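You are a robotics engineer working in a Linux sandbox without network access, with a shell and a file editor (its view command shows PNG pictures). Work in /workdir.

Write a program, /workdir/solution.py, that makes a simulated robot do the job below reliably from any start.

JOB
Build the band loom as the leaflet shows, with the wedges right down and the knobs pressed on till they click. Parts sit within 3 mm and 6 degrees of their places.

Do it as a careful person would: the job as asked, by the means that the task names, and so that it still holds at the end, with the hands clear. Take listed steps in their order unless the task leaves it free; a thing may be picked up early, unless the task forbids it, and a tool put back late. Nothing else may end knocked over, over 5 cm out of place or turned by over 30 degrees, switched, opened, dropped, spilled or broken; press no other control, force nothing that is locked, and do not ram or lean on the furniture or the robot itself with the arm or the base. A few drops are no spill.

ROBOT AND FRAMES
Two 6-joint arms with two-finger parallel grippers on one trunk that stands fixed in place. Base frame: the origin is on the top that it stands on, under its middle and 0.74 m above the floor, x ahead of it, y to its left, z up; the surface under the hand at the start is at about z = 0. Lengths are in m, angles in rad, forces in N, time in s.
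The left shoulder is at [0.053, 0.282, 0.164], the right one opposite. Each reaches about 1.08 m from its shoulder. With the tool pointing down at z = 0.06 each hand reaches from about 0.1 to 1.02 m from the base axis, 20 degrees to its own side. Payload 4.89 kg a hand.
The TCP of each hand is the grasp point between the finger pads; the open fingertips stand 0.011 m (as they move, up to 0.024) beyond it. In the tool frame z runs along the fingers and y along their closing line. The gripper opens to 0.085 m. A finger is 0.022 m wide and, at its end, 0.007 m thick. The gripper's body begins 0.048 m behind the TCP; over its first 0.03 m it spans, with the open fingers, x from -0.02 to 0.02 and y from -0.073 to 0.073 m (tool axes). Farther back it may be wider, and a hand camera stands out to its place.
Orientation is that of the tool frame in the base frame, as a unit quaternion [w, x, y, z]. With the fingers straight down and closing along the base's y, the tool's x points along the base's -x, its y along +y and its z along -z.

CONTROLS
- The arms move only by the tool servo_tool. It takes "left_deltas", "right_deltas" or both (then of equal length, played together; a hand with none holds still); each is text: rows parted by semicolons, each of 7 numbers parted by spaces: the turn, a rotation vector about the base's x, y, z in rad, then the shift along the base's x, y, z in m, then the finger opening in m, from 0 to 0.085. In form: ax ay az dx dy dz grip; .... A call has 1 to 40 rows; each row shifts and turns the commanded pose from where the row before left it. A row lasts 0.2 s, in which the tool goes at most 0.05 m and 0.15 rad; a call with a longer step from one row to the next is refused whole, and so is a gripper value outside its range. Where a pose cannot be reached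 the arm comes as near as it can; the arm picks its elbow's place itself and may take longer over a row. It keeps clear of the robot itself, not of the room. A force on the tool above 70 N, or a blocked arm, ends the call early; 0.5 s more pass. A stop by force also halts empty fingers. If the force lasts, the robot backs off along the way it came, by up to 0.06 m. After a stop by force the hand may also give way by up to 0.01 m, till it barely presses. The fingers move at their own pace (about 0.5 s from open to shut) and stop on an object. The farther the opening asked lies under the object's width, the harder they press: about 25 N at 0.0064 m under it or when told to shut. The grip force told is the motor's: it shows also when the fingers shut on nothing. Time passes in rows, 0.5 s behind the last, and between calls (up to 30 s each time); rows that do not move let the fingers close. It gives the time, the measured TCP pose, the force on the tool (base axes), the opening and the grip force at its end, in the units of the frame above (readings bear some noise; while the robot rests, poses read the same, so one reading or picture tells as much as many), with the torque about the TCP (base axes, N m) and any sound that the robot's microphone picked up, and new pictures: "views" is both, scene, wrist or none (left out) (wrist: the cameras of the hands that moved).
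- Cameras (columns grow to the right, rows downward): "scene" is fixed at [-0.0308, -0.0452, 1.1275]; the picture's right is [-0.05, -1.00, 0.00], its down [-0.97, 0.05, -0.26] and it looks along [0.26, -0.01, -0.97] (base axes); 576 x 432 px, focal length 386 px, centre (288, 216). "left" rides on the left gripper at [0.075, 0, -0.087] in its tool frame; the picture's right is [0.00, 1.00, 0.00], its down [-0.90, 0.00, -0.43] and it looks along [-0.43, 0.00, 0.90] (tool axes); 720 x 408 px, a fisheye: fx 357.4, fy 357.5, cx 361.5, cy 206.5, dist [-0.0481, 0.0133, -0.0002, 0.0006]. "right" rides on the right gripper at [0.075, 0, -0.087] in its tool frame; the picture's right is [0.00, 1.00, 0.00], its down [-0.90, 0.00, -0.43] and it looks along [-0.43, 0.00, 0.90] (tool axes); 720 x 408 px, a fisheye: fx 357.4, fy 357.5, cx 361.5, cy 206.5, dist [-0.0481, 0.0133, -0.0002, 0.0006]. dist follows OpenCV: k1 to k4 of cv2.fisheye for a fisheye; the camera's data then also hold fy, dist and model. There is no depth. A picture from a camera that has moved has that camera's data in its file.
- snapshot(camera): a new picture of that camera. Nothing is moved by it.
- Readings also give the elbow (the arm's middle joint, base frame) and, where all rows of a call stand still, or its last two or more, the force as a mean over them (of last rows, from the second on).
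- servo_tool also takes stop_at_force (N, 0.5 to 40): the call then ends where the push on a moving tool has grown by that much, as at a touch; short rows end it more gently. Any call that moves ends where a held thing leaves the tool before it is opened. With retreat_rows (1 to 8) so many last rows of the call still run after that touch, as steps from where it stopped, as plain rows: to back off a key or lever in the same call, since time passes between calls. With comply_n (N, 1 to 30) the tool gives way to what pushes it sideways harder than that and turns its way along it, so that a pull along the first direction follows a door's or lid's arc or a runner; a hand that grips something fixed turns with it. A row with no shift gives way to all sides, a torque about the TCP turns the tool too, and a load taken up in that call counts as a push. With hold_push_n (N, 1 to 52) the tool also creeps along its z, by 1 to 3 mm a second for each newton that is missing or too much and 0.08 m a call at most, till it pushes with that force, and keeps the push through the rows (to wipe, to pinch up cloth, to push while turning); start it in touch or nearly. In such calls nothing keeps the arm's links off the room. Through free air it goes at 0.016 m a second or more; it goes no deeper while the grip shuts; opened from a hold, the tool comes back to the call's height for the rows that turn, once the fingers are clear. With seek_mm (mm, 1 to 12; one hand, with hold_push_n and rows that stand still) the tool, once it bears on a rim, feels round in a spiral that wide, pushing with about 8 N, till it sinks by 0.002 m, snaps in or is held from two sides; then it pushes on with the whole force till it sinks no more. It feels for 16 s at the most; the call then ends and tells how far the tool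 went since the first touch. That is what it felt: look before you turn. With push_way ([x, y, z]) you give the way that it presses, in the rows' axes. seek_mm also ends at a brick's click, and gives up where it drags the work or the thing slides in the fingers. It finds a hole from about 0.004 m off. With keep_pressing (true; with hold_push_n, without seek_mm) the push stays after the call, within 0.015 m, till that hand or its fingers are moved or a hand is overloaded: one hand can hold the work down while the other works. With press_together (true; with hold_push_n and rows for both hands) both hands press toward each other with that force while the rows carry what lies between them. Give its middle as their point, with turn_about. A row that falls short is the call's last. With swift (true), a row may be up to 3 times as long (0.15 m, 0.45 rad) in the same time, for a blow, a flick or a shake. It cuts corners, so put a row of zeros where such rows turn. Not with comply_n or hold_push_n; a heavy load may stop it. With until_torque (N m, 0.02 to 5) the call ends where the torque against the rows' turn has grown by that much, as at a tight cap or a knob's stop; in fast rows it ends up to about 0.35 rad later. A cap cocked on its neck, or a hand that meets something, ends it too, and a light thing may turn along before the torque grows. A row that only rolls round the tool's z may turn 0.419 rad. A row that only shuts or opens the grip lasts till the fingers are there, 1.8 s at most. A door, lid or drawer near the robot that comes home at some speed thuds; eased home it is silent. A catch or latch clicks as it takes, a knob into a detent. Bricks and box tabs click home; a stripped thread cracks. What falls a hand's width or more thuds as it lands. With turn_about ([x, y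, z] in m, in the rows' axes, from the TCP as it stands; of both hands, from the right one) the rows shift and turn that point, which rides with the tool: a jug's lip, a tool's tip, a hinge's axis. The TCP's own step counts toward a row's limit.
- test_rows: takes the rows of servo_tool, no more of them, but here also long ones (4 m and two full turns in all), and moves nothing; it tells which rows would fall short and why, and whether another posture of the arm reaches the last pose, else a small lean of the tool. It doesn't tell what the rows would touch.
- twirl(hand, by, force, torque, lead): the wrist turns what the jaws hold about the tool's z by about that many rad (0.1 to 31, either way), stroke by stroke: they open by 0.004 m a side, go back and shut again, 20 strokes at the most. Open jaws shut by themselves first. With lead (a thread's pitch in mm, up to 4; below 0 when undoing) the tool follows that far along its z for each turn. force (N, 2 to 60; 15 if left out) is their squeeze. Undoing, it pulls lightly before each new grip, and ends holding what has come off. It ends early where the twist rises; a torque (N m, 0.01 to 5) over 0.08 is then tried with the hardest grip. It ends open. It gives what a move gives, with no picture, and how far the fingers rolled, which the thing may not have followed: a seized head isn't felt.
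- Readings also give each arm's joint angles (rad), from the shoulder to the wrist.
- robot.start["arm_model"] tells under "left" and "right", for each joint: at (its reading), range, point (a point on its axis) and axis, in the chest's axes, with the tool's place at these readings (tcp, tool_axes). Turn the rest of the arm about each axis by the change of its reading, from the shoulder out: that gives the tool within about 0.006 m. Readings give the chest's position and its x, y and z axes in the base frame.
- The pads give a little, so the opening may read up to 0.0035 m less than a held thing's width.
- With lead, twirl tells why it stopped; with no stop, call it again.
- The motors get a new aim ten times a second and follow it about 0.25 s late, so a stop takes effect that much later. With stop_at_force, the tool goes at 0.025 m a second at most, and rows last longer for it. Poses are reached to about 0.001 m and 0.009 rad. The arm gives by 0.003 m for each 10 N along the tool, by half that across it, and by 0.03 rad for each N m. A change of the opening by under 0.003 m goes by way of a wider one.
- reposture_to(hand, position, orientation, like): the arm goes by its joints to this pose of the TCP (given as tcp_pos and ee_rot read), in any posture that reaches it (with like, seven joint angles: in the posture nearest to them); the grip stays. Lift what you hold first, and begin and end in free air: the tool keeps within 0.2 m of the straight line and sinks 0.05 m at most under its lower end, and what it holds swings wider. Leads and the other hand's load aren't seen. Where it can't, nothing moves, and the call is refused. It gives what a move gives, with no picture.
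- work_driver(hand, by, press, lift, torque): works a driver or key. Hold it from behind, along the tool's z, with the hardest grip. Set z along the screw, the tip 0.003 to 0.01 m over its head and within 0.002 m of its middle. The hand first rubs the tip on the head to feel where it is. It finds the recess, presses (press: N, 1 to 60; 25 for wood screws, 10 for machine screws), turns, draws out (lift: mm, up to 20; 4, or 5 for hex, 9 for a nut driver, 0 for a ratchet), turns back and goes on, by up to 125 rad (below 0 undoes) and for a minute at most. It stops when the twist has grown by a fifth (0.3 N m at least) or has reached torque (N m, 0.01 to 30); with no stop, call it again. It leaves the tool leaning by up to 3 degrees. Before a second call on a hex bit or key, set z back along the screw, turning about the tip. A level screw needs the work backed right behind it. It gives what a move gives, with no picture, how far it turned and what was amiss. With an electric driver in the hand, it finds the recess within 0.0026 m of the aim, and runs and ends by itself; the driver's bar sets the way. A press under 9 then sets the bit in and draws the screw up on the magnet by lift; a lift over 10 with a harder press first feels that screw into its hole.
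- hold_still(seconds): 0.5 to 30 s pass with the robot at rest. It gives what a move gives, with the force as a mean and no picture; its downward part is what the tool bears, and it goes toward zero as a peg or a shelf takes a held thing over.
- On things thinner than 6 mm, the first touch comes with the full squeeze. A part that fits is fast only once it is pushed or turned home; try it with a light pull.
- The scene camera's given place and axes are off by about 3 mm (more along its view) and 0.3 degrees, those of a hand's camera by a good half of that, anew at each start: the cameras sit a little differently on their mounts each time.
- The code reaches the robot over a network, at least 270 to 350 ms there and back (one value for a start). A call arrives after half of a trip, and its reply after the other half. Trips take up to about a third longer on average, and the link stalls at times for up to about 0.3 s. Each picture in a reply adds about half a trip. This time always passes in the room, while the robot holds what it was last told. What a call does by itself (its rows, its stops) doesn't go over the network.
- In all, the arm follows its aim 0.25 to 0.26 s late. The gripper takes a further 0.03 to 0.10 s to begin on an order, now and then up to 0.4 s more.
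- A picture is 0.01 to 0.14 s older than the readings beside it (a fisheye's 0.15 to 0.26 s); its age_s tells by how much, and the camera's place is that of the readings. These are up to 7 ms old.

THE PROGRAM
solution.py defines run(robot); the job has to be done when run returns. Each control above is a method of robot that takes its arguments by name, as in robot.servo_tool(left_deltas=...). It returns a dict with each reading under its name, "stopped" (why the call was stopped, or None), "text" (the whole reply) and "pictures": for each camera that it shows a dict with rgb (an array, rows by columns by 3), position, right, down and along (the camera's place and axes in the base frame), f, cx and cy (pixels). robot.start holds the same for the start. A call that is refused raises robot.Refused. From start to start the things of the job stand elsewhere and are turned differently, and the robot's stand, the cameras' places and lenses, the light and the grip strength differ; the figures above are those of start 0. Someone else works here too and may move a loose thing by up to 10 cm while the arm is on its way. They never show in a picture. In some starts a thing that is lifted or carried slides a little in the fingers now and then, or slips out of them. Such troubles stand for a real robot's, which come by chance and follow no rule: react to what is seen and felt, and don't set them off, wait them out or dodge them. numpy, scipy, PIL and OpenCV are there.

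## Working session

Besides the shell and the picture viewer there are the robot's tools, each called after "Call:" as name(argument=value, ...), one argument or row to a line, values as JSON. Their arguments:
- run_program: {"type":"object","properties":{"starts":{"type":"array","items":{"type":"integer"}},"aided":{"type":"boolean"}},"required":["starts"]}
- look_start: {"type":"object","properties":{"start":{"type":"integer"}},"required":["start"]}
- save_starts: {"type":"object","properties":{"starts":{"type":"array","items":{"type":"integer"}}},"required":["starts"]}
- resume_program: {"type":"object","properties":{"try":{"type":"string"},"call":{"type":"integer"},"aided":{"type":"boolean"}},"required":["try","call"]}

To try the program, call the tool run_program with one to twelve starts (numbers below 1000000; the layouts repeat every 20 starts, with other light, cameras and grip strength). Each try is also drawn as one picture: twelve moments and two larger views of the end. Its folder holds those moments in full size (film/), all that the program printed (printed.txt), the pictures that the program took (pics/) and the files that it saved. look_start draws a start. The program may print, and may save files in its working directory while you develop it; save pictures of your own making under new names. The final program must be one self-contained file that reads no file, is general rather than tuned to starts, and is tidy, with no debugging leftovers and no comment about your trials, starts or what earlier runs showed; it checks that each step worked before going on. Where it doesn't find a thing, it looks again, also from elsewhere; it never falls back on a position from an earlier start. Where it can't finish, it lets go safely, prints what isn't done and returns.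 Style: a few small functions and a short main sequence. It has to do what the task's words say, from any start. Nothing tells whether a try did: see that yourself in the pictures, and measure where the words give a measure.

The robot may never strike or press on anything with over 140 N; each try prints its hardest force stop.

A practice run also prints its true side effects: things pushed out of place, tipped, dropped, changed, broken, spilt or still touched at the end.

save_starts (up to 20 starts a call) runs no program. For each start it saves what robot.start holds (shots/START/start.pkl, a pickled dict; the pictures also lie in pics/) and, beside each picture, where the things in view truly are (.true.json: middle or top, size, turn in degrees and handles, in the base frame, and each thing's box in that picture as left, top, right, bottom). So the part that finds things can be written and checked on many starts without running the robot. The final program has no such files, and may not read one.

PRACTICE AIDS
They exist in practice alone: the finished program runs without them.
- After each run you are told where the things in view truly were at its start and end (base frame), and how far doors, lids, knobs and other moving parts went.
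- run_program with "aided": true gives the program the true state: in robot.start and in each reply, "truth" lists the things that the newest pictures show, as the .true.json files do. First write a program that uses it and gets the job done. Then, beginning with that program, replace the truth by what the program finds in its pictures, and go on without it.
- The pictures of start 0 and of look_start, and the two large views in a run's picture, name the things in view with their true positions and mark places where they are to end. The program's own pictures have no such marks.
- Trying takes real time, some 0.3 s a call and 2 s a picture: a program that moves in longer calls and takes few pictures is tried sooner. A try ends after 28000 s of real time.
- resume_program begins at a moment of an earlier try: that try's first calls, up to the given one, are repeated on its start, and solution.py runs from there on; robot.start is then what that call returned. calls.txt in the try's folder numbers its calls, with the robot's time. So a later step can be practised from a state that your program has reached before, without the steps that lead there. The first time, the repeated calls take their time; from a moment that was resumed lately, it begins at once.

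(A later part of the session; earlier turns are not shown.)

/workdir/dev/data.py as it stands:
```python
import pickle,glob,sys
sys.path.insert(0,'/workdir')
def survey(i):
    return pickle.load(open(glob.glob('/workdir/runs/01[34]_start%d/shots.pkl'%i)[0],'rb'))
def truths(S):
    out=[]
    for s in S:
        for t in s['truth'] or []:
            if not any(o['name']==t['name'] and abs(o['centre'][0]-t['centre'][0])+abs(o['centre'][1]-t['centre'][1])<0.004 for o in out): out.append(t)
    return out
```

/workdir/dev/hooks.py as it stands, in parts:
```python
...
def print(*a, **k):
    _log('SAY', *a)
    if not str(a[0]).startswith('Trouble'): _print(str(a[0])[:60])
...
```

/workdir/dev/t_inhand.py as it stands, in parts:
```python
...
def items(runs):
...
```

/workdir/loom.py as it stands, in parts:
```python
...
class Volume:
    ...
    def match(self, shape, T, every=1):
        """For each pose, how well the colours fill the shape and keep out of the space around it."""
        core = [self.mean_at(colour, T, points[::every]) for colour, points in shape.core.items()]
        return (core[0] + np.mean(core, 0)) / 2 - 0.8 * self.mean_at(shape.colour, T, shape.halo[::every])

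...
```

```bash
cd /workdir; cat src/i_bench.py src/h_arm.py
```

```text
# ---------------------------------------------------------------- what is known of the table, and looking at it

INVENTORY = [BASE, KNOB, KNOB, SHUTTLE, WEDGE, WEDGE, WEDGE, WEDGE, SIDE, SIDE, RACK, HEDDLE, BEAM, BEAM, CRADLE]
SURVEY = {'left': [(0.47, 0.33), (0.31, 0.3), (0.47, 0.16), (0.24, 0.14), (0.36, 0.02)],  # the camera's x and y
          'right': [(0.47, -0.58), (0.31, -0.58), (0.47, -0.32), (0.25, -0.22), (0.24, -0.08), (0.47, -0.08)]}
LOOKOUT = (0.47, -0.3)  # from where the right hand looks for the wall
JOLTS = np.array([pose(x * MM, y * MM) for x in (0, 12, -12) for y in (0, 12, -12)])  # that the light base may get
PLAY = {BEAM: (7, 4, 4), KNOB: (9, 3, 3), HEDDLE: (5, 3, 3), SHUTTLE: (8, 3, 3)}  # mm about a seat; others have 3


class Thing:
    """A part or holder: its pose, whether that was seen, else a guess; the place that it fills, and its shift there."""

    def __init__(self, shape):
        self.shape, self.pose, self.guess, self.place, self.shift = shape, None, None, None, 0.0
        self.seen, self.clicked, self.moves = False, False, 0


def levelled(shape, T):
    """A round part's pose with its z turned upward about its axis."""
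    if shape not in (BEAM, KNOB) or abs(T[2, 0]) > 0.95:
        return T
    return T @ pose(roll=np.arctan2(-T[2, 1], T[2, 2]))


def deviation(shape, T, home):
    """How far the shape at T is from home: the shift in home's axes, and the angle."""
    angles = [norm(twist_between(home, one)[:3]) for one in levelled(shape, T) @ turns_of(shape)]
    return apply(inv(home) @ T, shape.middle[None])[0] - shape.middle, min(angles)


class Bench:
    """The two arms and the things on the table."""

    def __init__(self, robot):
        self.robot, self.arms = robot, {hand: Arm(robot, hand) for hand in HANDS}
        self.arm = self.arms['right']
        self.things = [Thing(shape) for shape in INVENTORY]
        self.base = self.focus = self.things[0]  # the focus is the thing in work
        self.site, self.explored, self.has_room, self.wall, self.failures = None, False, False, -np.inf, []
        self.fixed, self.clutter = np.zeros((2, *CELLS), np.float32)

    def all(self, shape):
        return [thing for thing in self.things if thing.shape is shape and thing.pose is not None]

    def loose(self):
        return [thing for thing in self.things if thing.shape in STANDS and not thing.place]

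    def mounted(self):
        return [thing for thing in self.things if thing.place]

    def free_places(self):
        return [place for place in sum(STEPS, []) if place not in [thing.place for thing in self.things]]

    def seat(self, thing, place, slack=0.0):
        """Notes the thing as being in the place if its pose says so; tells whether it does."""
        home = self.base.pose @ place.home
        shift, angle = deviation(thing.shape, thing.pose, home)
        if norm(shift / np.add(PLAY.get(thing.shape, 3), slack)) < 1 * MM and angle < 6 * DEG:
            thing.place, thing.pose, thing.shift = place, home, shift[0]
        return thing.place is place

    def move(self, thing, T):
        """Notes a thing's new pose; the mounted parts go along with the base."""
        thing.pose = T
        for part in self.mounted() if thing is self.base else ():
            part.pose = T @ part.place.home

    def model(self, thing):
        """The shape to look for, and the things that it is made of: the base counts with the mounted parts."""
        if thing is self.base:
            return loom_with(tuple(part.place for part in self.mounted())), [thing] + self.mounted()
        return thing.shape, [thing]

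    def solids(self, *without):
        return [(thing.shape, thing.pose) for thing in self.things if thing.pose is not None and thing not in without]

    def terrain(self, *without, also=()):
        ground = np.maximum(self.fixed, self.clutter)
        return Terrain(ground, self.solids(*without) + list(also), self.wall, self.failures)

    def use(self, hand):
        """The arm of that hand, with the other one parked."""
        if self.arm.hand != hand:
            self.park()
            self.arm = self.arms[hand]
        return self.arm

    def park(self):
        self.travel(parked(self.arm.hand))

    def travel(self, goal):
        arm = self.arm
        hull = hand_hull(arm.grasp.width if arm.held else arm.opening)
        if arm.held:
            hull = np.vstack([hull, apply(arm.offset, arm.held.shape.outline)])
        path = route(arm.hand, arm.tool, goal, hull, self.terrain(arm.held), arm.held and arm.held.shape)
        arm.follow(path, 0.03 if arm.held else 0.045)

    def view_from(self, hand, tool):
        """A view from the tool pose, or from as near to it as the arm gets."""
        self.use(hand).opening = 0.085
        with suppress(OutOfReach):
            self.travel(tool)
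        return self.arm.view()

    def view_over(self, hand, spot):
        """A view from high over the spot, or from as near to it as the wall allows; near the robot it looks back."""
        cameras = [pose(x, y, 0.49, yaw, 1.5 * (0.47 - x))
                   for x, y in np.linspace(spot, LOOKOUT, 8) for yaw in (0, 0.25, -0.25)]
        tools = cameras @ pose(yaw=-np.pi / 2, roll=np.pi) @ inv(self.arms[hand].mount)
        free = ease(hand, tools, self.terrain()) > 0.1
        return self.view_from(hand, tools[free.argmax() if free.any() else -1])

    def survey(self, scatter=0.0):
        """Views that cover the table, by hand."""
        return {hand: [self.view_over(hand, spot + RANDOM.uniform(0, scatter, 2)) for spot in SURVEY[hand]]
                for hand in sorted(HANDS, key=lambda hand: hand != self.arm.hand)}

    def viewpoints(self, hand, point, distance, count):
        """Tool poses that turn the camera on the point from different sides, and the share of sides in reach."""
        aim = apply(self.arms[hand].mount, distance * UP[None])[0]
        numbers = np.c_[np.tile(point, (200, 1)), RANDOM.uniform([-np.pi, -10 * DEG, 0], [np.pi, 20 * DEG, 0], (200, 3))]
        tools = poses(numbers) @ DOWN @ pose(*-aim)
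        tools = tools[strain(hand, tools, 0.085, self.terrain()) < 2.5]
        order = np.argsort(links_of(hand, tools)[1])
        chosen = order[(np.linspace(0.1, 0.9, count) * len(order)).astype(int)] if len(order) else order
        return tools[chosen], len(order) / 200

    def look_around(self, point, distance, count):
        options = {hand: self.viewpoints(hand, point, distance, count) for hand in HANDS}
        hand = max(HANDS, key=lambda hand: options[hand][1] + 0.3 * (hand == self.arm.hand))
        return [self.view_from(hand, tool) for tool in options[hand][0]]

    def refit(self, thing, views, least=FAIR_FIT, freedom=None, starts=None):
        """Fits the thing near where it is believed to be, or from the starts; tells whether it is there."""
        shape, members = self.model(thing)
        others, freedom = self.solids(*members), freedom_of(*freedom or LOOSENESS.get(shape, FLAT))
        if thing is self.base:
            found = best_fit(shape, thing.pose @ JOLTS, views, others, freedom, SURE_FIT)
        else:
            found = best_fit(shape, [thing.pose] if starts is None else starts, views, others, freedom)
        there = found.quality > least and not (shape is BEAM and reversal(found.pose, views, others) > 1.5)
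        if there:
            self.move(thing, found.pose)
        return there

    def hints(self, thing):
        """Poses that the things found so far suggest for the thing."""
        hints = [T for T in (thing.pose, thing.guess) if T is not None]
        if thing.shape is BEAM:
            hints += [beam.pose @ pose(y=y * MM) for beam in self.all(BEAM) if beam.seen for y in (-55, 55)]
        if thing.shape is CRADLE:
            hints += [pose(*beam.pose[:2, 3], 0, heading(beam.pose)) for beam in self.all(BEAM)]
        places = [place for place in self.free_places() if place.shape is thing.shape]
        return hints + [self.base.pose @ T for place in places for T in place.stages]

    def locate(self, volume, things):
        """Checks the things against the views, and searches for those that aren't where they were."""
        for thing in things:
            thing.seen = thing.seen and self.refit(thing, volume.nearest(thing.pose), GOOD_FIT)
        for thing in self.things:
            if (self.base if thing.place else thing).seen:
                volume.erase(thing.shape, thing.pose)
        for thing in things:
            if not thing.seen:
                shape, members = self.model(thing)
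                others = [(other.shape, other.pose) for other in self.things if other.seen and other not in members]
                found = search(shape, volume, others, self.hints(thing), thing.pose)
                thing.seen, thing.guess = found.quality > GOOD_FIT, found.pose
                if thing.seen or thing.pose is None:
                    flip = shape is BEAM and reversal(found.pose, volume.nearest(found.pose), others) > 0
                    self.move(thing, levelled(shape, found.pose @ HALF_TURNS[int(flip)]))
                    volume.erase(shape, thing.pose)
        self.clutter *= grown(heights_of(self.solids()), 25 * MM) == 0

    def look_again(self, thing, T):
        """Looks round a pose of the thing from close by; locates it, and the base and loose things near there."""
        point = apply(T, thing.shape.middle[None])[0] * [1, 1, 0]
        views = self.look_around(point, 0.28, 4)
        near = [other for other in self.things if not other.place and (other is thing or norm(
            (apply(other.pose, other.shape.outline) - point)[:, :2], axis=1).min() < 0.11)]
        if views:
            near.sort(key=lambda other: (other is not self.base, other is not thing))
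            self.locate(Volume(views, point + NEARBY), near)

    def map_ground(self, views):
        """Notes what else there is: the leaflets, the robot's feet, the wall, and anything unknown as a block."""
        x, y, _ = np.moveaxis(FLOOR, -1, 0)
        self.fixed = leaflet_heights(views, self.wall)
        self.fixed[(np.hypot(x, y) < 0.05) | (np.hypot(x - 0.06, np.abs(y) - 0.42) < 0.08) | (y < self.wall)] = 0.1
        known = (grown(self.fixed, 16 * MM) > 0) | (grown(heights_of(self.solids()), 25 * MM) > 0)
        unknown = cv2.morphologyEx(np.float32(~bare_table(views) & ~known), cv2.MORPH_OPEN, np.ones((4, 4)))
        self.clutter = 0.125 * cv2.morphologyEx(unknown, cv2.MORPH_CLOSE, np.ones((15, 15))) * ~known

    def set_cameras(self, views):
        """Finds the base in the views (by hand), adds close views of it, and sets the cameras right on it."""
        def find_base():
            return search(BASE, Volume(sum(views.values(), []), voxel=8 * MM), [])

        found = find_base()
        self.base.pose, self.fixed = found.pose, np.minimum(self.fixed, np.float32(0.1))
        for hand in sorted(HANDS, key=lambda hand: hand != self.arm.hand):
            tools, _ = self.viewpoints(hand, self.base.pose[:3, 3], 0.27, 3)
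            views[hand] += [self.view_from(hand, tool) for tool in tools]
        self.base.pose, corrections = calibrate((found if found.quality > GOOD_FIT else find_base()).pose, views)
        self.base.seen = True
        for hand, arm in self.arms.items():
            arm.correction = arm.correction @ corrections[hand]
            for view in views[hand]:
                view.camera = view.camera @ corrections[hand]

    def find_rack(self, volume):
        """Finds the rack together with the wedges and the heddle that stand in it."""
        rack = search(FULL_RACK, volume, self.solids()).pose
        for shape, T in RACK_PARTS:
            thing = next(thing for thing in self.things if thing.shape is shape and not thing.seen)
            thing.pose, thing.seen = rack @ T, True

    def explore(self):
        """Finds the wall and everything on the table."""
        self.fixed[:] = 0.29 * (FLOOR[..., 0] > np.where(FLOOR[..., 1] > 0, 0.19, 0.3))  # till it has been seen
        for self.arm in self.arms.values():
            self.park()
        self.wall = find_wall([self.view_over('right', LOOKOUT)])
        views = self.survey()
        self.wall = find_wall(views['right'])
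        self.set_cameras(views)
        volume = Volume(sum(views.values(), []))
        self.find_rack(volume)
        self.locate(volume, self.things)
        self.map_ground(volume.views)
        self.explored = True
        for thing in self.things:
            if not thing.seen:
                self.look_again(thing, thing.pose)


# ---------------------------------------------------------------- moving an arm

STILL = [np.zeros(6)]


def way_out(tool):
    """The direction nearest to up in which the open fingers slide off what is between them."""
    return unit(UP - tool[2, 1] * tool[:3, 1])


class Arm:
    """One arm with its readings, the pose that it was last sent to (aim), its camera and what it holds."""

    def __init__(self, robot, hand):
        self.robot, self.hand = robot, hand
        self.correction, self.opening = np.eye(4), 0.085
        self.held = self.grasp = self.offset = self.first_offset = self.source = None
        self.read(robot.start)
        self.aim, self.mount = self.tool, inv(self.tool) @ camera_pose(robot.start['pictures'][hand])

    def read(self, reply):
        self.tool = pose(*reply[self.hand + '_tcp_pos'])
        self.tool[:3, :3] = Rotation.from_quat(np.roll(reply[self.hand + '_ee_rot'], -1)).as_matrix()
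        self.width = reply[self.hand + '_width']

    def is_at(self, goal, distance, angle):
        error = twist_between(self.tool, goal)
        return norm(error[3:]) < distance and norm(error[:3]) < angle

    def send(self, twists, **options):
        """Plays the rows, and checks that what was held is still in the hand."""
        rows = '; '.join(' '.join(f'{number:.6f}' for number in [*twist, self.opening]) for twist in twists)
        reply = self.robot.servo_tool(**{self.hand + '_deltas': rows}, **options)
        self.read(reply)
        self.aim = reduce(moved, twists, self.aim)
        if reply['stopped'] or not self.is_at(self.aim, 4 * MM, 1.5 * DEG):
            self.aim = self.tool
        if self.held:
            self.held.pose = self.tool @ self.offset
            if self.width < self.grasp.width - 5 * MM:
                thing, self.held = self.held, None
                raise Trouble(f'the {NAMES[thing.shape]} slipped out of the hand')
        return reply

    def twists(self, path, step):
        """Rows along the path, of at most the step in length."""
        rows = []
        for a, b in zip([self.aim, *path], path):
            twist = twist_between(a, b)
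            count = int(max(norm(twist[3:]) / step, norm(twist[:3]) / 0.14)) + 1
            rows += [twist / count] * count
        return rows

    def follow(self, path, step=0.04):
        rows = self.twists(path, step) + STILL * 2
        for first in range(0, len(rows), 38):
            stopped = self.send(rows[first:first + 38])['stopped']
            if stopped:
                raise Trouble(f'the {self.hand} arm was stopped: {stopped}')
        if not self.is_at(path[-1], 8 * MM, 3 * DEG):
            raise OutOfReach(f'the {self.hand} arm fell short')
        self.aim = moved(self.aim, 0.4 * twist_between(self.aim, self.tool))

    def bring(self, T):
        """Brings the held thing to a pose close by."""
        self.follow([T @ inv(self.offset)], 0.01)

    def push(self, shift, step, force=6):
        """Shifts the tool till it meets the force; gives the distance that was left."""
        goal = pose(*shift) @ self.aim
        self.send(self.twists([goal], max(step, norm(shift) / 39)), stop_at_force=force)
        return (goal[:3, 3] - self.tool[:3, 3]) @ unit(shift)

    def wiggle(self, shift):
        """Presses the held thing lightly down and, shifted lengthwise, swings its one end and then the other."""
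        frame = pose(*self.held.pose[:3, 3], heading(self.held.pose))
        swing = np.interp(np.arange(18), [-1, 3.5, 12.5, 17], [0, 1, -1, 0]) * 1.4 * DEG
        path = [frame @ pose(shift + end, yaw=turn) @ pose(-end) @ inv(frame) @ self.aim
                for end in (-72 * MM, 72 * MM) for turn in swing]
        self.send(self.twists(path + [self.aim], 0.01), hold_push_n=4, push_way=[0, 0, -1])
        self.aim = self.tool

    def hold(self, thing):
        """Notes how the gripped thing sits: the fingers have centred it, the rest is as the tool came."""
        x, _, z, _ = (inv(self.tool) @ thing.pose @ self.grasp.tool)[:, 3]
        self.held, self.source = thing, thing.pose
        self.offset = self.first_offset = pose(x, 0, z) @ inv(self.grasp.tool)

    def grip(self, opening):
        self.opening = opening
        return self.send(STILL)

    def release(self, away=None):
        """Lets go and draws clear."""
        away = way_out(self.tool) if away is None else away
        opening, self.held, self.grasp = self.grasp.opening, None, None
        self.grip(opening)
        self.follow([pose(*HOVER * away) @ self.tool], 0.02)

    def view(self):
        picture = self.robot.snapshot(camera=self.hand)['pictures'][self.hand]
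        return View(picture, self.hand, self.tool, self.width, self.correction)
```

```bash
cd /workdir; cat dev/brief.py; python dev/brief.py 31:145 225 265 | cut -c1-220
```

```text
"""condensed log: brief.py RUN:START [from call] [to call]"""
import sys,re,glob
run,start=sys.argv[1].split(':'); lo=int(sys.argv[2]) if len(sys.argv)>2 else 0; hi=int(sys.argv[3]) if len(sys.argv)>3 else 9999
out=[]
for l in open('/workdir/runs/%03d_start%s/log.txt'%(int(run),start)):
    m=re.match(r'\[(\d+)\]\s+(.*)',l)
    if not m: out.append(l.strip()); continue
    c,t=int(m.group(1)),m.group(2)
    if not lo<=c<=hi: continue
    if t.startswith('PICK'): w=t.split(); out.append('%s%s%s'%(w[2][0].upper(),w[1][:2],'' if w[8]=='0' else '/'+w[8]))
    elif t.startswith('search') and c>50: w=t.split(); out.append('(%s %s @%s e%s)'%(w[1][:2],[x for x in w if x.startswith('q')][0],','.join(w[w.index('at')+1:w.index('at')+4]),','.join(w[w.index('err')+1:]) if 'err' in w else '?'))
    elif t.startswith('SAY'): out.append('[%d]%s\n'%(c,t[4:].replace('Trouble: the ','!').replace('Trouble: ','!')) if 'practice' not in t else '')
    elif t.startswith('DROP'): out.append('\n[%d]%s'%(c,t))
    elif t.startswith(('STAND','NUDGE','ASIDE','CLICK','INSPECT','CENTRE')): out.append(t.split()[0].lower())
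    elif t.startswith(('CRASH','END','site')): out.append(t)
print(' '.join(out))
[235]!shuttle does not sit in its place.
 (sh q0.50 @287,-107,58 e0,-2,0) Rsh/7 [262]!shuttle does not sit in its place.
```

```bash
cd /workdir; cat src/g_plan.py; cat dev/viz.py
```

```text
# ---------------------------------------------------------------- how the parts are held and where they belong

Grasp = namedtuple('Grasp', 'tool width opening')
Plan = namedtuple('Plan', 'cost hand grasp source_turn target_turn')


def grasps(tips, width, opening, leans=(0, 20, -20), yaw=0, roll=0):
    """Grasps in a part's frame, with the fingertips at tips (mm; one or more values for each axis),
    leaning (degrees) about their closing line."""
    frames = [pose(*np.multiply(tip, MM), yaw * DEG, 0, roll * DEG) @ pose(pitch=lean * DEG)
              for tip in itertools.product(*map(np.atleast_1d, tips)) for lean in leans]
    return [Grasp(frame @ flip @ DOWN @ pose(z=-finger_tip(width * MM)), width * MM, opening * MM)
            for frame in frames for flip in HALF_TURNS]


GRASPS = {
    BASE: grasps(((-88, 88), (-34, 34), 16), 30, 46, [0]),
    SIDE: grasps((0, 0, 40), 14, 36),
    WEDGE: grasps((0, 0, 61), 8, 28, [0]) + grasps((0, 0, 66), 8, 28, (20, -20, 45, -45)),
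    BEAM: grasps((0, 0, -7), 22, 36, [0]) + grasps((0, 0, -5), 22, 36, (20, -20)),
    KNOB: grasps((3, 0, -5), 39, 51, [0]) + grasps((-1.3, 0, -7.8), 39, 51, [-45]) + grasps((5, 0, 0), 39, 53, [-90]),
    HEDDLE: grasps((0, 0, 67), 12, 32),
    SHUTTLE: grasps((0, 0, 14), 11, 22, (0, 20, -20, 40, -40))}
SPARES = {  # to fetch a part from where there is no room for those
    SIDE: grasps(((-32, 32, -75, 75), 0, 48), 14, 24, (0, 25, -25)),
    WEDGE: grasps((-3, 0, (14, 40, 66)), 8, 18, (90, 65, 115)),
    BEAM: grasps(((-45, 0, 45), 0, -3), 22, 31, (0, 30, -30)) + grasps(((-78, 78), 0, -6), 12, 22, [0]),
    KNOB: grasps((0, 0, 0), 39, 46, (-20, -65)),
    HEDDLE: grasps(((-35, 0, 35), 0, 72), 12, 22, (0, 30, -30)),
    SHUTTLE: grasps(((-45, 45), 0, 14), 11, 20, (0, 30, -30))}
TOPPLED = {  # near an end, to pass it to the other hand
    SIDE: grasps(((-45, 45, -75, 75), 2, 33), 66, 80, roll=90),
    WEDGE: grasps((0, -2.5, (32, 41)), 18, 28, [90], 90) + grasps((0, 1, 36), 18, 28, (70, 110), 90),
    HEDDLE: grasps(((-77, 77), 3, 15), 30, 42, roll=90),
    SHUTTLE: grasps(((-45, 45, -73, 73), 3, 13.3), 26, 38, roll=90)}
PRESSES = [grasp._replace(tool=pose(yaw=yaw * DEG) @ grasp.tool) for yaw in range(0, 360, 40)  # with shut fingers
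           for grasp in grasps((0, 0, 0), 0, 0, [0])[:1] + grasps((-9.5, 0, 5.5), 0, 0, [30])]
HANDLES = {KNOB: grasps((12, 0, -3), 39, 49, [0]) + grasps((6, 0, -7), 39, 49, (-25, -45)),  # to slide a part by
           HEDDLE: GRASPS[HEDDLE], SHUTTLE: GRASPS[SHUTTLE]}
PINCHES = {y: grasps((84.5, y * 67.5, 44), 30, 58, [0], 90) for y in (-1, 1)}  # of a knob against its side
TURNS = {BASE: HALF_TURNS[:1], BEAM: HALF_TURNS[:1],  # the turns that leave a shape the same
         KNOB: np.array([flip @ pose(roll=roll * DEG) for flip in HALF_TURNS for roll in range(0, 360, 20)])}


def turns_of(shape):
    return TURNS.get(shape, HALF_TURNS)


class Place:
    """Where a part belongs in the base's frame (mm, degrees), how far out and up from there it begins to go
    in (entry) and is looked at before (hover), and after what lead a part that slides on has caught.
    The stages are its home and the poses in which it may get stuck on its way there."""

    def __init__(self, shape, x, y, z, yaw, entry, hover, lead=0):
        self.shape, self.home, self.lead = shape, pose(x * MM, y * MM, z * MM, yaw * DEG), lead * MM
        self.entry, self.hover = (pose(np.sign(x) * out * MM, 0, up * MM) @ self.home for out, up in (entry, hover))
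        self.way = unit(self.home[:3, 3] - self.entry[:3, 3])
        self.overshoot = (1 if shape is KNOB else 3) * MM
        depth = norm(self.home - self.entry) - 5 * MM
        self.stages = np.array([pose(*-share * depth * self.way) @ self.home @ pose(pitch=tilt * depth / 0.145)
                                for share, tilt in ((0, 0), (0.5, 0), (1, 0), (0.5, 1), (0.5, -1))])


STEPS = [[Place(SIDE, x, 0, 0, 90, (41.5, 1), (56, 8), 14) for x in (-72.6, 72.6)],
         [Place(WEDGE, x, y, 10, 90, (0, 25), (6, 34)) for x in (-84, 84) for y in (-34, 34)],
         [Place(BEAM, 0, y, 52, 0, (0, 26), (0, 35)) for y in (-92, 92)],
         [Place(KNOB, 92.7, y, 52, 0, (20, 0), (30, 0), 9) for y in (-92, 92)],
         [Place(HEDDLE, 0, 0, 40, 0, (0, 31), (0, 39))],
         [Place(SHUTTLE, 0, -62, 47.6, 0, (0, 24), (0, 32))]]
SITE = Shape(block(-144, 144, -114, 114, 0, 66))  # the room that the building takes


@lru_cache
def loom_with(places):
    """The shape of the base with parts in those places."""
    parts = [(BASE, pose())] + [(place.shape, place.home) for place in places]
    firm = BASE, SIDE, WEDGE
    return joined([part for part in parts if part[0] in firm], [part for part in parts if part[0] not in firm])


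def grasp_costs(choices, turns, places, terrain):
    """The strain by place, hand, grasp and turn."""
    turned = (places[:, None] @ turns).reshape(-1, 4, 4)
    costs = [[strain(hand, turned @ grasp.tool, grasp.opening, terrain) for grasp in choices] for hand in HANDS]
    return np.reshape(costs, (2, len(choices), len(places), len(turns))).transpose(2, 0, 1, 3)


def costs_at(shape, choices, places, terrain):
    """The strain by place, hand and grasp, with the shape turned as suits best."""
    return grasp_costs(choices, turns_of(shape), places, terrain).min(-1)


@lru_cache
def meets_loom(place):
    """By grasp and turn, whether the hand at the place would meet the parts of the steps before."""
    base, earlier = pose(0.3), itertools.takewhile(lambda step: place not in step, STEPS)
    terrain = Terrain(0, [(BASE, base)] + [(other.shape, base @ other.home) for step in earlier for other in step])
    homes = base @ place.home @ turns_of(place.shape)
    return np.array([terrain.lifts(apply(homes @ grasp.tool, hand_hull(grasp.opening)))[:, 0] > -2 * MM
                     for grasp in GRASPS[place.shape]])


def costs_into(place, bases, terrain):
    """The strain of setting a part in the place, by the base's pose, hand and grasp."""
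    choices = GRASPS[place.shape], turns_of(place.shape)
    costs = np.maximum(*(grasp_costs(*choices, bases @ T, terrain) for T in (place.hover, place.home)))
    return np.where(meets_loom(place), np.inf, costs).min(-1)


def plan_move(shape, source, targets, terrain, choices=None, hands=HANDS):
    """The best of the hands and grasps to take the shape from the source through the targets."""
    turns, choices = turns_of(shape), choices or GRASPS[shape]
    costs = grasp_costs(choices, turns, np.array([source, *targets]), terrain)
    plans = []
    for (h, hand), (g, grasp) in itertools.product(enumerate(HANDS), enumerate(choices)):
        first, last = (links_of(hand, T @ turns @ grasp.tool)[1] for T in (source, targets[-1]))
        total = costs[0, h, g][:, None] + costs[1:, h, g].max(0) + 0.5 * np.abs(first[:, None] - last)
        a, b = np.unravel_index(total.argmin(), total.shape)
        plans.append(Plan(total[a, b], hand, grasp, turns[a], turns[b]))
    return min((plan for plan in plans if plan.hand in hands), key=lambda plan: plan.cost)


def overlaps(shape, T, other, places, margin=8 * MM):
    """For each of the other's places, whether the shape at T stands within the margin of it."""
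    points = apply(inv(places) @ T, shape.outline)
    points[..., 2] = other.middle[2]
    return inside(points, np.array([[other.low, other.high]]), margin).any(-1)


def free_spot(shape, choices, first, onward, near, terrain):
    """A spot on the table near a point that suits the costs (by hand and grasp) of the first pick, made
    with one of the choices, and of the onward move."""
    numbers = RANDOM.uniform([0.1, -0.8, 0, -np.pi, 0, 0], [0.52, 0.6, 0, np.pi, 0, 0], (15000, 6))
    numbers[:, [2, 4, 5]] = RANDOM.choice(STANDS[shape], len(numbers))
    spots = poses(numbers)
    crowded = terrain.lifts(apply(spots, shape.outline) * [1, 1, 0]) > 0
    costs = 8 * norm(spots[:, :2, 3] - near[:2], axis=1) + crowded @ [100, 100, 5, 2]
    some = np.union1d(*(np.argsort(costs + RANDOM.uniform(0, luck, len(costs)))[:250] for luck in (3, 60)))
    down, up = (costs_at(shape, these, spots[some], terrain) for these in (choices, GRASPS[shape]))
    costs = (costs[some] + (first + down).min((1, 2)) + np.minimum((up + onward).min((1, 2)), 20)
             + np.minimum(up, 10).mean((1, 2)))
    if costs.min() > 100:
        raise Trouble(f'there is no way to move the {NAMES[shape]}')
    return spots[some[costs.argmin()]]


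def best_slide(shape, T, terrain):
    """The shift along the table, with nothing in its way, after which the shape is easiest to grip."""
    shifts = lattice((-0.06, -0.06, 0), (0.06, 0.06, 0), 0.02)
    shifts = shifts[norm(shifts, axis=1) > 0.03]
    ways = apply(T, shape.outline) + np.linspace(0.2 * shifts, shifts, 5, axis=1)[:, :, None]
    slides = poses(np.c_[shifts, 0 * shifts])
    costs = costs_at(shape, GRASPS[shape] + SPARES[shape] + TOPPLED.get(shape, []), slides @ T, terrain).min((1, 2))
    blocked = (terrain.lifts(ways) > 0).mean(1) @ [200, 4, 2, 1]
    return slides[np.argmin(np.minimum(costs, 20) + blocked + 20 * norm(shifts, axis=1))]


def drag_path(start, sites, count=8):
    """The base's poses on the straight way to each of the sites."""
    ends = np.array([[*T[:3, 3], heading(start) + wrapped(heading(T) - heading(start)), 0, 0] for T in [start, *sites]])
    return poses(np.linspace(ends[0], ends[1:], count, axis=1))


def room_costs(base, sites, loose, terrain):
    """For each site, what it costs to drag the base there and to clear the way and the room."""
    swept, shifts = drag_path(base, sites)[:, 1:], np.abs(sites - base)[:, :2]
    dragged = shifts.max((1, 2)) > 1e-6
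    costs = 1.5 * dragged + 15 * norm(shifts[..., 3], axis=1) + 1.7 * norm(shifts[..., 0], axis=1)
    costs += (terrain.lifts(apply(sites, SITE.outline[::2]) * [1, 1, 0]) > 0) @ [100, 20, 2, 1]
    costs += 100 * (terrain.lifts(apply(swept, BASE.outline[::3]) * [1, 1, 0])[..., 1] > 0).any(1)
    for shape, T in loose:
        in_way = overlaps(shape, T, BASE, swept).any(1) & dragged
        costs += np.maximum(in_way * (4 if shape is SIDE else 2), overlaps(shape, T, SITE, sites))
    return costs


def work_costs(sites, sources, terrain):
    """For each site, the strain of all the steps there."""
    costs = [grasp_costs(pinches, TURNS[BASE], sites, terrain).min((1, 2, 3)) for pinches in PINCHES.values()]
    for step in STEPS:
        shape = step[0].shape
        first = costs_at(shape, GRASPS[shape], np.array([T for kind, T in sources if kind is shape]), terrain).min(0)
        first = np.minimum(first, 8) + 8 * np.isinf(first).all(1, keepdims=True)  # with a new grip, or hand
        costs += [(costs_into(place, sites, terrain) + (shape is not KNOB) * first).min((1, 2)) for place in step]
    return 0.5 * np.minimum(costs, 100).sum(0)


def choose_site(base, loose, sources, terrain):
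    """Where the base is best built on: near where it is, with room and reach for every step and few of
    the loose things in the way. The terrain holds neither them nor the base."""
    def score(numbers):
        return -room_costs(base, poses(numbers), loose, terrain) - work_costs(poses(numbers), sources, terrain)

    spread = np.array([0.06, 0.09, 0, 0.9, 0, 0])
    numbers = np.tile([*base[:3, 3], heading(base), 0, 0], (4000, 1))
    numbers[1:] += RANDOM.normal(size=(3999, 6)) * spread
    costs = np.concatenate([room_costs(base, poses(some), loose, terrain) for some in np.split(numbers, 8)])
    numbers = numbers[np.union1d(np.argsort(costs + RANDOM.uniform(0, 20, len(costs)))[:160], 0)]
    return pose(*climb(score, numbers[np.argsort(-score(numbers))[:4]], spread / 6, rounds=3, tries=10)[0])


import sys,pickle,glob; sys.path[:0]=['/workdir','/workdir/dev']
from loom import *
from mont import mont
from data import *
import loom
def truth_pose(t):
    n=t['name']; c=np.array(t['centre']); y=t['yaw']*DEG
    M={'loom base':(BASE,0),'loom side':(SIDE,90),'loom wedge':(WEDGE,90),'loom beam':(BEAM,90),'beam knob':(KNOB,0),'heddle':(HEDDLE,0),'stick shuttle':(SHUTTLE,0),'wedge holder':(RACK,90),'beam holder':(CRADLE,90)}
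    if n not in M: return None
    s,o=M[n]; y+=o*DEG
    if s is BEAM and np.cos(y)>0: y+=np.pi
    if s is RACK and np.cos(y)<0: y+=np.pi
    T=pose(*c,y,pitch=np.pi/2 if s is KNOB else 0)@pose(*-s.middle)
    if s in (BASE,SIDE,RACK,CRADLE): T[2,3]=0
    return s,T
def view_of(s,corr=np.eye(4)): return View(s['pic'],s['hand'],s['T'],s.get('width',0.085),corr)
def draw(view,things,which=None,zoom=2,crop=None):
    im=cv2.resize(view.picture['rgb'],None,fx=zoom,fy=zoom,interpolation=cv2.INTER_CUBIC); allp=[]
    for k,(s,T) in enumerate(things):
        if which is not None and k not in which: continue
        P,_=visible_edges(s,T,view,things[:k]+things[k+1:])
        px=(view.project(P)+0.5)*zoom-0.5; allp.append(px)
        for p in px: cv2.circle(im,(int(p[0]*8),int(p[1]*8)),6,(0,255,0),-1,cv2.LINE_AA,3)
    if crop and allp and len(np.vstack(allp)):
        a=np.vstack(allp); c=(a.min(0)+a.max(0))/2; w,h=crop
        x=int(np.clip(c[0]-w/2,0,im.shape[1]-w)); y=int(np.clip(c[1]-h/2,0,im.shape[0]-h)); im=im[y:y+h,x:x+w]
    elif crop: im=im[:crop[1],:crop[0]]
    return im
NAME={id(getattr(loom,n)):n for n in 'BASE SIDE WEDGE BEAM KNOB HEDDLE SHUTTLE RACK CRADLE'.split()}
def load(run):
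    S=pickle.load(open(glob.glob('/workdir/runs/%03d_*'%run)[0]+'/shots.pkl','rb'))
    for s in S:
        if 'T' not in s:
            s['T']=np.eye(4); s['T'][:3,:3]=s['R']; s['T'][:3,3]=s['p']
    return S
import json,os
from PIL import Image
def rundir(run,start=None): return glob.glob('/workdir/runs/%03d_start%s'%(run,'*' if start is None else start))[0]
class Dump:
    def __init__(s,d):
        s.d=d; D=pickle.load(open(d+'/dump.pkl','rb')); s.V=D['views']; s.F=D['fits']
        s.files=[f for f in sorted(glob.glob(d+'/pics/*.png'),key=lambda f:int(os.path.basename(f).split('_')[0])) if not os.path.basename(f).startswith('000')]
        s.corr={}
        for f in s.F:
            for k,c in zip(f['views'],f['cams']): s.corr[s.V[k]['hand']]=inv(camera_pose(s.V[k]['pic']))@c
    def view(s,k):
        v=s.V[k]; p=dict(v['pic'],rgb=np.array(Image.open(s.files[k]).convert('RGB')))
        w=View(p,v['hand'],v['tool'],v['opening'],s.corr.get(v['hand'],np.eye(4))); w.truth=v['truth']; w.hand=v['hand']; return w
    def fit(s,k):
        f=s.F[k]; return (loom_with(tuple(sum(STEPS,[])[i] for i in f['places'])) if f['shape']=='loom' else SH[f['shape']]),f['T'],[s.view(i) for i in f['views']],[(SH[n],T) for n,T in f['others']],f['freedom']
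    def show(s,k,T=None,zoom=2,crop=(700,500)):
        sh,T0,V,O,fr=s.fit(k); T=s.F[k]['result'][0] if T is None else T
        return [draw(v,[(sh,T)]+O,[0],zoom,crop) for v in V]
SH={n:s for s,n in NAMES.items()}
def save(ims,cols=2):
    while len(ims)%cols: ims.append(ims[0]*0)
    cv2.imwrite('/workdir/a.png',np.vstack([np.hstack(ims[k:k+cols]) for k in range(0,len(ims),cols)])[...,::-1])
```

```bash
cd /workdir; awk -F'[][]' '$2>=218 && $2<=300' runs/031_start145/log.txt | cut -c1-200 | grep -v "^\[[0-9]*\] *travel" | head -100
```

```text
[219]     fit#73 take shuttle v59 q0.58 n145 d 0.1 0.1 0.0 / 0.0 0.0 -0.3 err 1 -1 -1
[221]     push 40 left 0.8 f -0.8 -0.9 -0.4
[222]     grip 0 -> 10.8
[223]   insert 0 -62 48
[224]     fit#74 loom_f loom v60 q0.49 n386 d -0.8 -1.3 0.0 / 0.0 0.0 -0.6 err 1 -2 0
[224]     fit#75 notch side v60 q0.56 n187 d -0.3 -0.1 0.0 / 0.0 0.0 -0.1 err 1 -1 -0
[224]     fit#76 notch side v60 q0.24 n45 d 0.2 0.1 0.0 / 0.0 0.0 0.0 err 0 -3 -0
[225]     bring -0.2 2.0 -1.5 -0.3 0.3 -0.2
[226]       ! stopped in row 6 (right hand): the force on the tool changed []
[226]     push 27 left 21.1 f -0.1 -0.2 1.2
[227]     wiggle 0.0 -> z 64.7 f -0.4 1.0 2.3
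[228]       ! stopped in row 7 (right hand): the force on the tool changed []
[228]     push 20 left 11.7 f 0.5 0.2 0.8
[229]     wiggle 2.2 -> z 56.7 f 0.6 1.5 3.3
[230]       ! stopped in row 3 (right hand): the force on the tool changed []
[230]     push 12 left 12.0 f 0.0 -0.7 1.7
[231]     wiggle -2.2 -> z 56.4 f -2.5 0.2 4.1
[232]       ! stopped in row 3 (right hand): the force on the tool changed []
[232]     push 12 left 11.9 f -0.5 -0.5 1.4
[233]     grip 22 -> 21.7
[235]     fit#77 mount loom v61 q0.56 n545 d 0.3 0.6 0.0 / 0.0 0.0 0.6 err 1 -1 0
[235]     fit#78 sits shuttle v61 q0.64 n137 d -1.4 -2.1 9.6 / 0.1 -0.2 -0.7 err 1 -1 -1
[235]   seat shuttle False -1.4 -2.1 9.6 / 0.7
[235] SAY Trouble: the shuttle does not sit in its place.
[243]     fit#79 locate loom v63,62,65,64 q0.49 n2519 d 0.4 -0.3 0.0 / 0.0 0.0 0.3 err 1 -1 0
[243]   search shuttle q0.50 n454 at 287 -107 58 err 0 -2 0
[243]   seat shuttle False -2.4 -2.2 10.1 / 7.2
[243] PICK shuttle right at 287 -107 58 lean 7 cost 6.3 t=733 cpu=190
[245]     fit#80 take shuttle v66 q0.54 n145 d 0.9 -0.1 -0.1 / 0.0 -0.0 0.2 err 1 -2 0
[247]     push 40 left 0.9 f -0.4 -0.1 -0.5
[248]     grip 0 -> 11.2
[250]   insert 0 -62 48
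[251]     fit#81 loom_f loom v67 q0.47 n413 d -0.8 -1.5 0.0 / 0.0 0.0 -0.1 err -0 -2 0
[251]     fit#82 notch side v67 q0.50 n182 d -0.4 0.0 0.0 / 0.0 0.0 -0.1 err 0 -1 -0
[251]     fit#83 notch side v67 q0.20 n58 d 0.2 -0.0 0.0 / 0.0 0.0 -0.0 err 0 -3 -0
[252]     bring -4.5 3.5 -0.7 0.3 0.1 -0.1
[253]       ! stopped in row 5 (right hand): the force on the tool changed []
[253]     push 27 left 21.1 f 0.8 -0.2 0.7
[254]     wiggle 0.0 -> z 63.9 f 0.4 -0.3 3.5
[255]       ! stopped in row 6 (right hand): the force on the tool changed []
[255]     push 19 left 12.2 f 0.3 0.7 1.3
[256]     wiggle 2.2 -> z 56.8 f 0.3 1.3 2.6
[257]       ! stopped in row 3 (right hand): the force on the tool changed []
[257]     push 12 left 12.2 f 0.0 -0.1 1.7
[258]     wiggle -2.2 -> z 56.4 f -3.0 0.1 3.8
[259]       ! stopped in row 4 (right hand): the force on the tool changed []
[259]     push 12 left 11.7 f 0.1 0.3 1.8
[260]     grip 22 -> 21.8
[262]     fit#84 mount loom v68 q0.55 n568 d 0.5 -0.4 0.0 / 0.0 0.0 1.0 err 0 -1 0
[262]     fit#85 sits shuttle v68 q0.67 n117 d -2.3 -2.2 9.1 / 0.1 -7.4 -0.9 err 1 -2 -1
[262]   seat shuttle False -2.3 -2.2 9.1 / 7.4
[262] SAY Trouble: the shuttle does not sit in its place.
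[270]     fit#86 locate loom v69,70,72,71 q0.52 n2404 d 0.4 0.2 -0.0 / 0.0 0.0 0.2 err 1 -1 0
[270]   search shuttle q0.50 n597 at 287 -109 58 err 1 -2 0
[270]   seat shuttle False -3.7 -2.4 10.1 / 7.3
[270] PICK shuttle right at 287 -109 58 lean 7 cost 6.3 t=844 cpu=203
[272]     fit#87 take shuttle v73 q0.55 n140 d 1.2 -0.1 -0.2 / 0.0 -0.0 0.1 err 2 -2 0
[274]     push 40 left 0.4 f -0.5 0.0 0.6
[275]     grip 0 -> 10.9
[277]   insert 0 -62 48
[278]     fit#88 loom_f loom v74 q0.50 n382 d -0.4 -1.0 0.0 / 0.0 0.0 -0.2 err 1 -2 0
[278]     fit#89 notch side v74 q0.55 n183 d -0.5 0.0 -0.0 / 0.0 0.0 -0.0 err 0 -1 -0
[278]     fit#90 notch side v74 q0.27 n40 d 0.0 -0.2 0.0 / 0.0 0.0 -0.1 err 1 -3 -0
[279]     bring -0.3 2.0 -2.5 -0.6 0.3 -0.3
[280]       ! stopped in row 5 (right hand): the force on the tool changed []
[280]     push 27 left 21.6 f 0.0 -0.4 0.7
[281]     wiggle 0.0 -> z 56.5 f -0.4 0.5 0.0
[282]       ! stopped in row 6 (right hand): the force on the tool changed []
[282]     push 12 left 3.5 f -0.4 0.1 0.4
[283]     grip 22 -> 22.0
[285]     fit#91 mount loom v75 q0.50 n562 d 0.1 -1.2 -0.0 / 0.0 0.0 -0.3 err -0 -1 0
[285]     fit#92 sits shuttle v75 q0.66 n131 d 0.3 -0.3 0.2 / -0.0 -0.0 0.4 err 2 -1 0
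[285]   seat shuttle True 0.3 -0.3 0.2 / 0.4
[285] INSPECT
[291]     fit#93 inspec loom v76,77,78 q0.55 n2059 d 0.2 -0.4 0.0 / 0.0 0.0 -0.1 err 0 -1 0
[291]     fit#94 sits knob v76,77,78 q0.56 n154 d -0.8 -0.2 -0.0 / -0.0 -0.4 -0.5 err 0 -2 -0
[291]   seat knob True -0.8 -0.2 -0.0 / 0.6
[291]     fit#95 sits knob v76,77,78 q0.55 n213 d 2.0 0.2 0.6 / -0.0 0.3 -0.2 err 1 -1 1
[291]   seat knob True 2.0 0.2 0.6 / 0.4
[291]     fit#96 sits shuttle v76,77,78 q0.55 n428 d -0.7 -0.2 0.8 / -1.3 -0.6 0.5 err 1 -2 1
[291]   seat shuttle True -0.7 -0.2 0.8 / 1.5
[291]     fit#97 sits wedge v76,77,78 q0.70 n73 d 0.0 0.8 -0.3 / -0.3 0.2 -0.1 err 1 -2 -0
[291]   seat wedge True 0.0 0.8 -0.3 / 0.4
[291]     fit#98 sits wedge v76,77,78 q0.59 n109 d 0.5 0.2 0.2 / -0.2 -0.2 0.2 err 1 -2 0
[291]   seat wedge True 0.5 0.2 0.2 / 0.4
[291]     fit#99 sits wedge v76,77,78 q0.56 n56 d 0.0 -0.3 0.7 / -0.3 -0.5 -0.3 err 1 -1 1
[291]   seat wedge True 0.0 -0.3 0.7 / 0.7
[291]     fit#100 sits wedge v76,77,78 q0.55 n113 d -0.5 -0.1 0.3 / 0.3 -0.2 0.5 err 0 -2 0
[291]   seat wedge True -0.5 -0.1 0.3 / 0.6
[291]     fit#101 sits side v76,77,78 q0.61 n592 d 0.1 -0.3 0.4 / 0.2 -0.1 0.2 err 1 -1 0
[291]   seat side True 0.1 -0.3 0.4 / 0.3
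[291]     fit#102 sits side v76,77,78 q0.61 n537 d -0.1 0.4 -0.2 / 0.1 -0.1 0.1 err 1 -1 -0
[291]   seat side True -0.1 0.4 -0.2 / 0.2
[291]     fit#103 sits heddle v76,77,78 q0.53 n803 d 0.5 -0.1 1.0 / -0.1 0.3 -0.0 err 1 -1 1
[291]   seat heddle True 0.5 -0.1 1.0 / 0.3
[291]     fit#104 sits beam v76,77,78 q0.48 n369 d 1.2 0.8 -0.3 / -0.0 -0.9 -0.5 err -0 -1 -0
[291]     reversal -3.4
[291]   seat beam True 1.2 0.8 -0.3 / 1.0
[291]     fit#105 sits beam v76,77,78 q0.56 n352 d -1.2 -0.4 -1.1 / -0.1 -1.6 0.4 err 0 -2 -1
[291]     reversal -3.1
```

```bash
cd /workdir; cat > dev/t_ins.py <<'E'
"""insertion statistics: t_ins.py RUN.."""
import sys,re,glob
from collections import Counter,defaultdict
C=defaultdict(Counter)
for d in sorted(sum([glob.glob('/workdir/runs/%03d_*'%int(r)) for r in sys.argv[1:]],[])):
    cur=None
    for l in open(d+'/log.txt'):
        m=re.match(r'\[(\d+)\]\s+(.*)',l)
        if not m: continue
        t=m.group(2)
        if t.startswith('PICK'): name=t.split()[1]
        if t.startswith('insert'): cur=dict(w=0,b=0,at=m.group(1))
        elif cur:
            if t.startswith('wiggle'): cur['w']+=1
            if t.startswith('bring'): cur['b']+=1
            if t.startswith(('seat','SAY')):
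                ok='True' in t
                C[name]['w%d b%d %s'%(cur['w'],cur['b'],'ok' if ok else 'FAIL')]+=1
                if not ok or cur['b']>3: print(d[-12:],name,cur,t[:70])
                cur=None
for n in C: print(n,dict(sorted(C[n].items())))
E
python dev/t_ins.py 30 31
```

```text
030_start140 side {'w': 0, 'b': 8, 'at': '58'} SAY Trouble: the loom is not where it was.
030_start141 knob {'w': 0, 'b': 1, 'at': '196'} SAY Trouble: the knob does not sit in its place.
030_start142 side {'w': 0, 'b': 12, 'at': '83'} SAY Trouble: the loom is not where it was.
030_start142 knob {'w': 0, 'b': 3, 'at': '234'} SAY Trouble: the knob does not sit in its place.
030_start142 knob {'w': 0, 'b': 5, 'at': '294'} seat knob True -0.8 -0.4 -0.0 / 0.3
030_start145 side {'w': 0, 'b': 5, 'at': '72'} seat side True -0.1 -0.7 0.4 / 0.3
030_start149 side {'w': 0, 'b': 4, 'at': '58'} SAY Trouble: the loom is not where it was.
030_start149 side {'w': 0, 'b': 4, 'at': '90'} SAY Trouble: the loom is not where it was.
030_start149 side {'w': 0, 'b': 5, 'at': '123'} seat side True -0.5 0.5 0.1 / 0.3
030_start156 wedge {'w': 9, 'b': 6, 'at': '213'} SAY Trouble: the wedge does not go in.
031_start145 shuttle {'w': 3, 'b': 1, 'at': '223'} seat shuttle False -1.4 -2.1 9.6 / 0.7
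031_start145 shuttle {'w': 3, 'b': 1, 'at': '250'} seat shuttle False -2.3 -2.2 9.1 / 7.4
031_start162 side {'w': 0, 'b': 1, 'at': '81'} seat side False 0.5 5.5 0.1 / 1.0
031_start169 side {'w': 0, 'b': 20, 'at': '58'} SAY Trouble: the side does not go in.
031_start169 heddle {'w': 9, 'b': 5, 'at': '403'} seat heddle False 8.4 -0.4 12.4 / 10.4
side {'w0 b1 FAIL': 1, 'w0 b1 ok': 31, 'w0 b12 FAIL': 1, 'w0 b20 FAIL': 1, 'w0 b3 ok': 3, 'w0 b4 FAIL': 2, 'w0 b5 ok': 2, 'w0 b8 FAIL': 1}
wedge {'w0 b1 ok': 69, 'w1 b1 ok': 2, 'w2 b1 ok': 1, 'w9 b6 FAIL': 1}
beam {'w0 b1 ok': 31, 'w1 b1 ok': 5}
knob {'w0 b1 FAIL': 1, 'w0 b1 ok': 31, 'w0 b3 FAIL': 1, 'w0 b3 ok': 2, 'w0 b5 ok': 1}
heddle {'w0 b1 ok': 16, 'w1 b1 ok': 1, 'w9 b5 FAIL': 1}
shuttle {'w0 b1 ok': 3, 'w1 b1 ok': 13, 'w3 b1 FAIL': 2, 'w3 b1 ok': 1}
```

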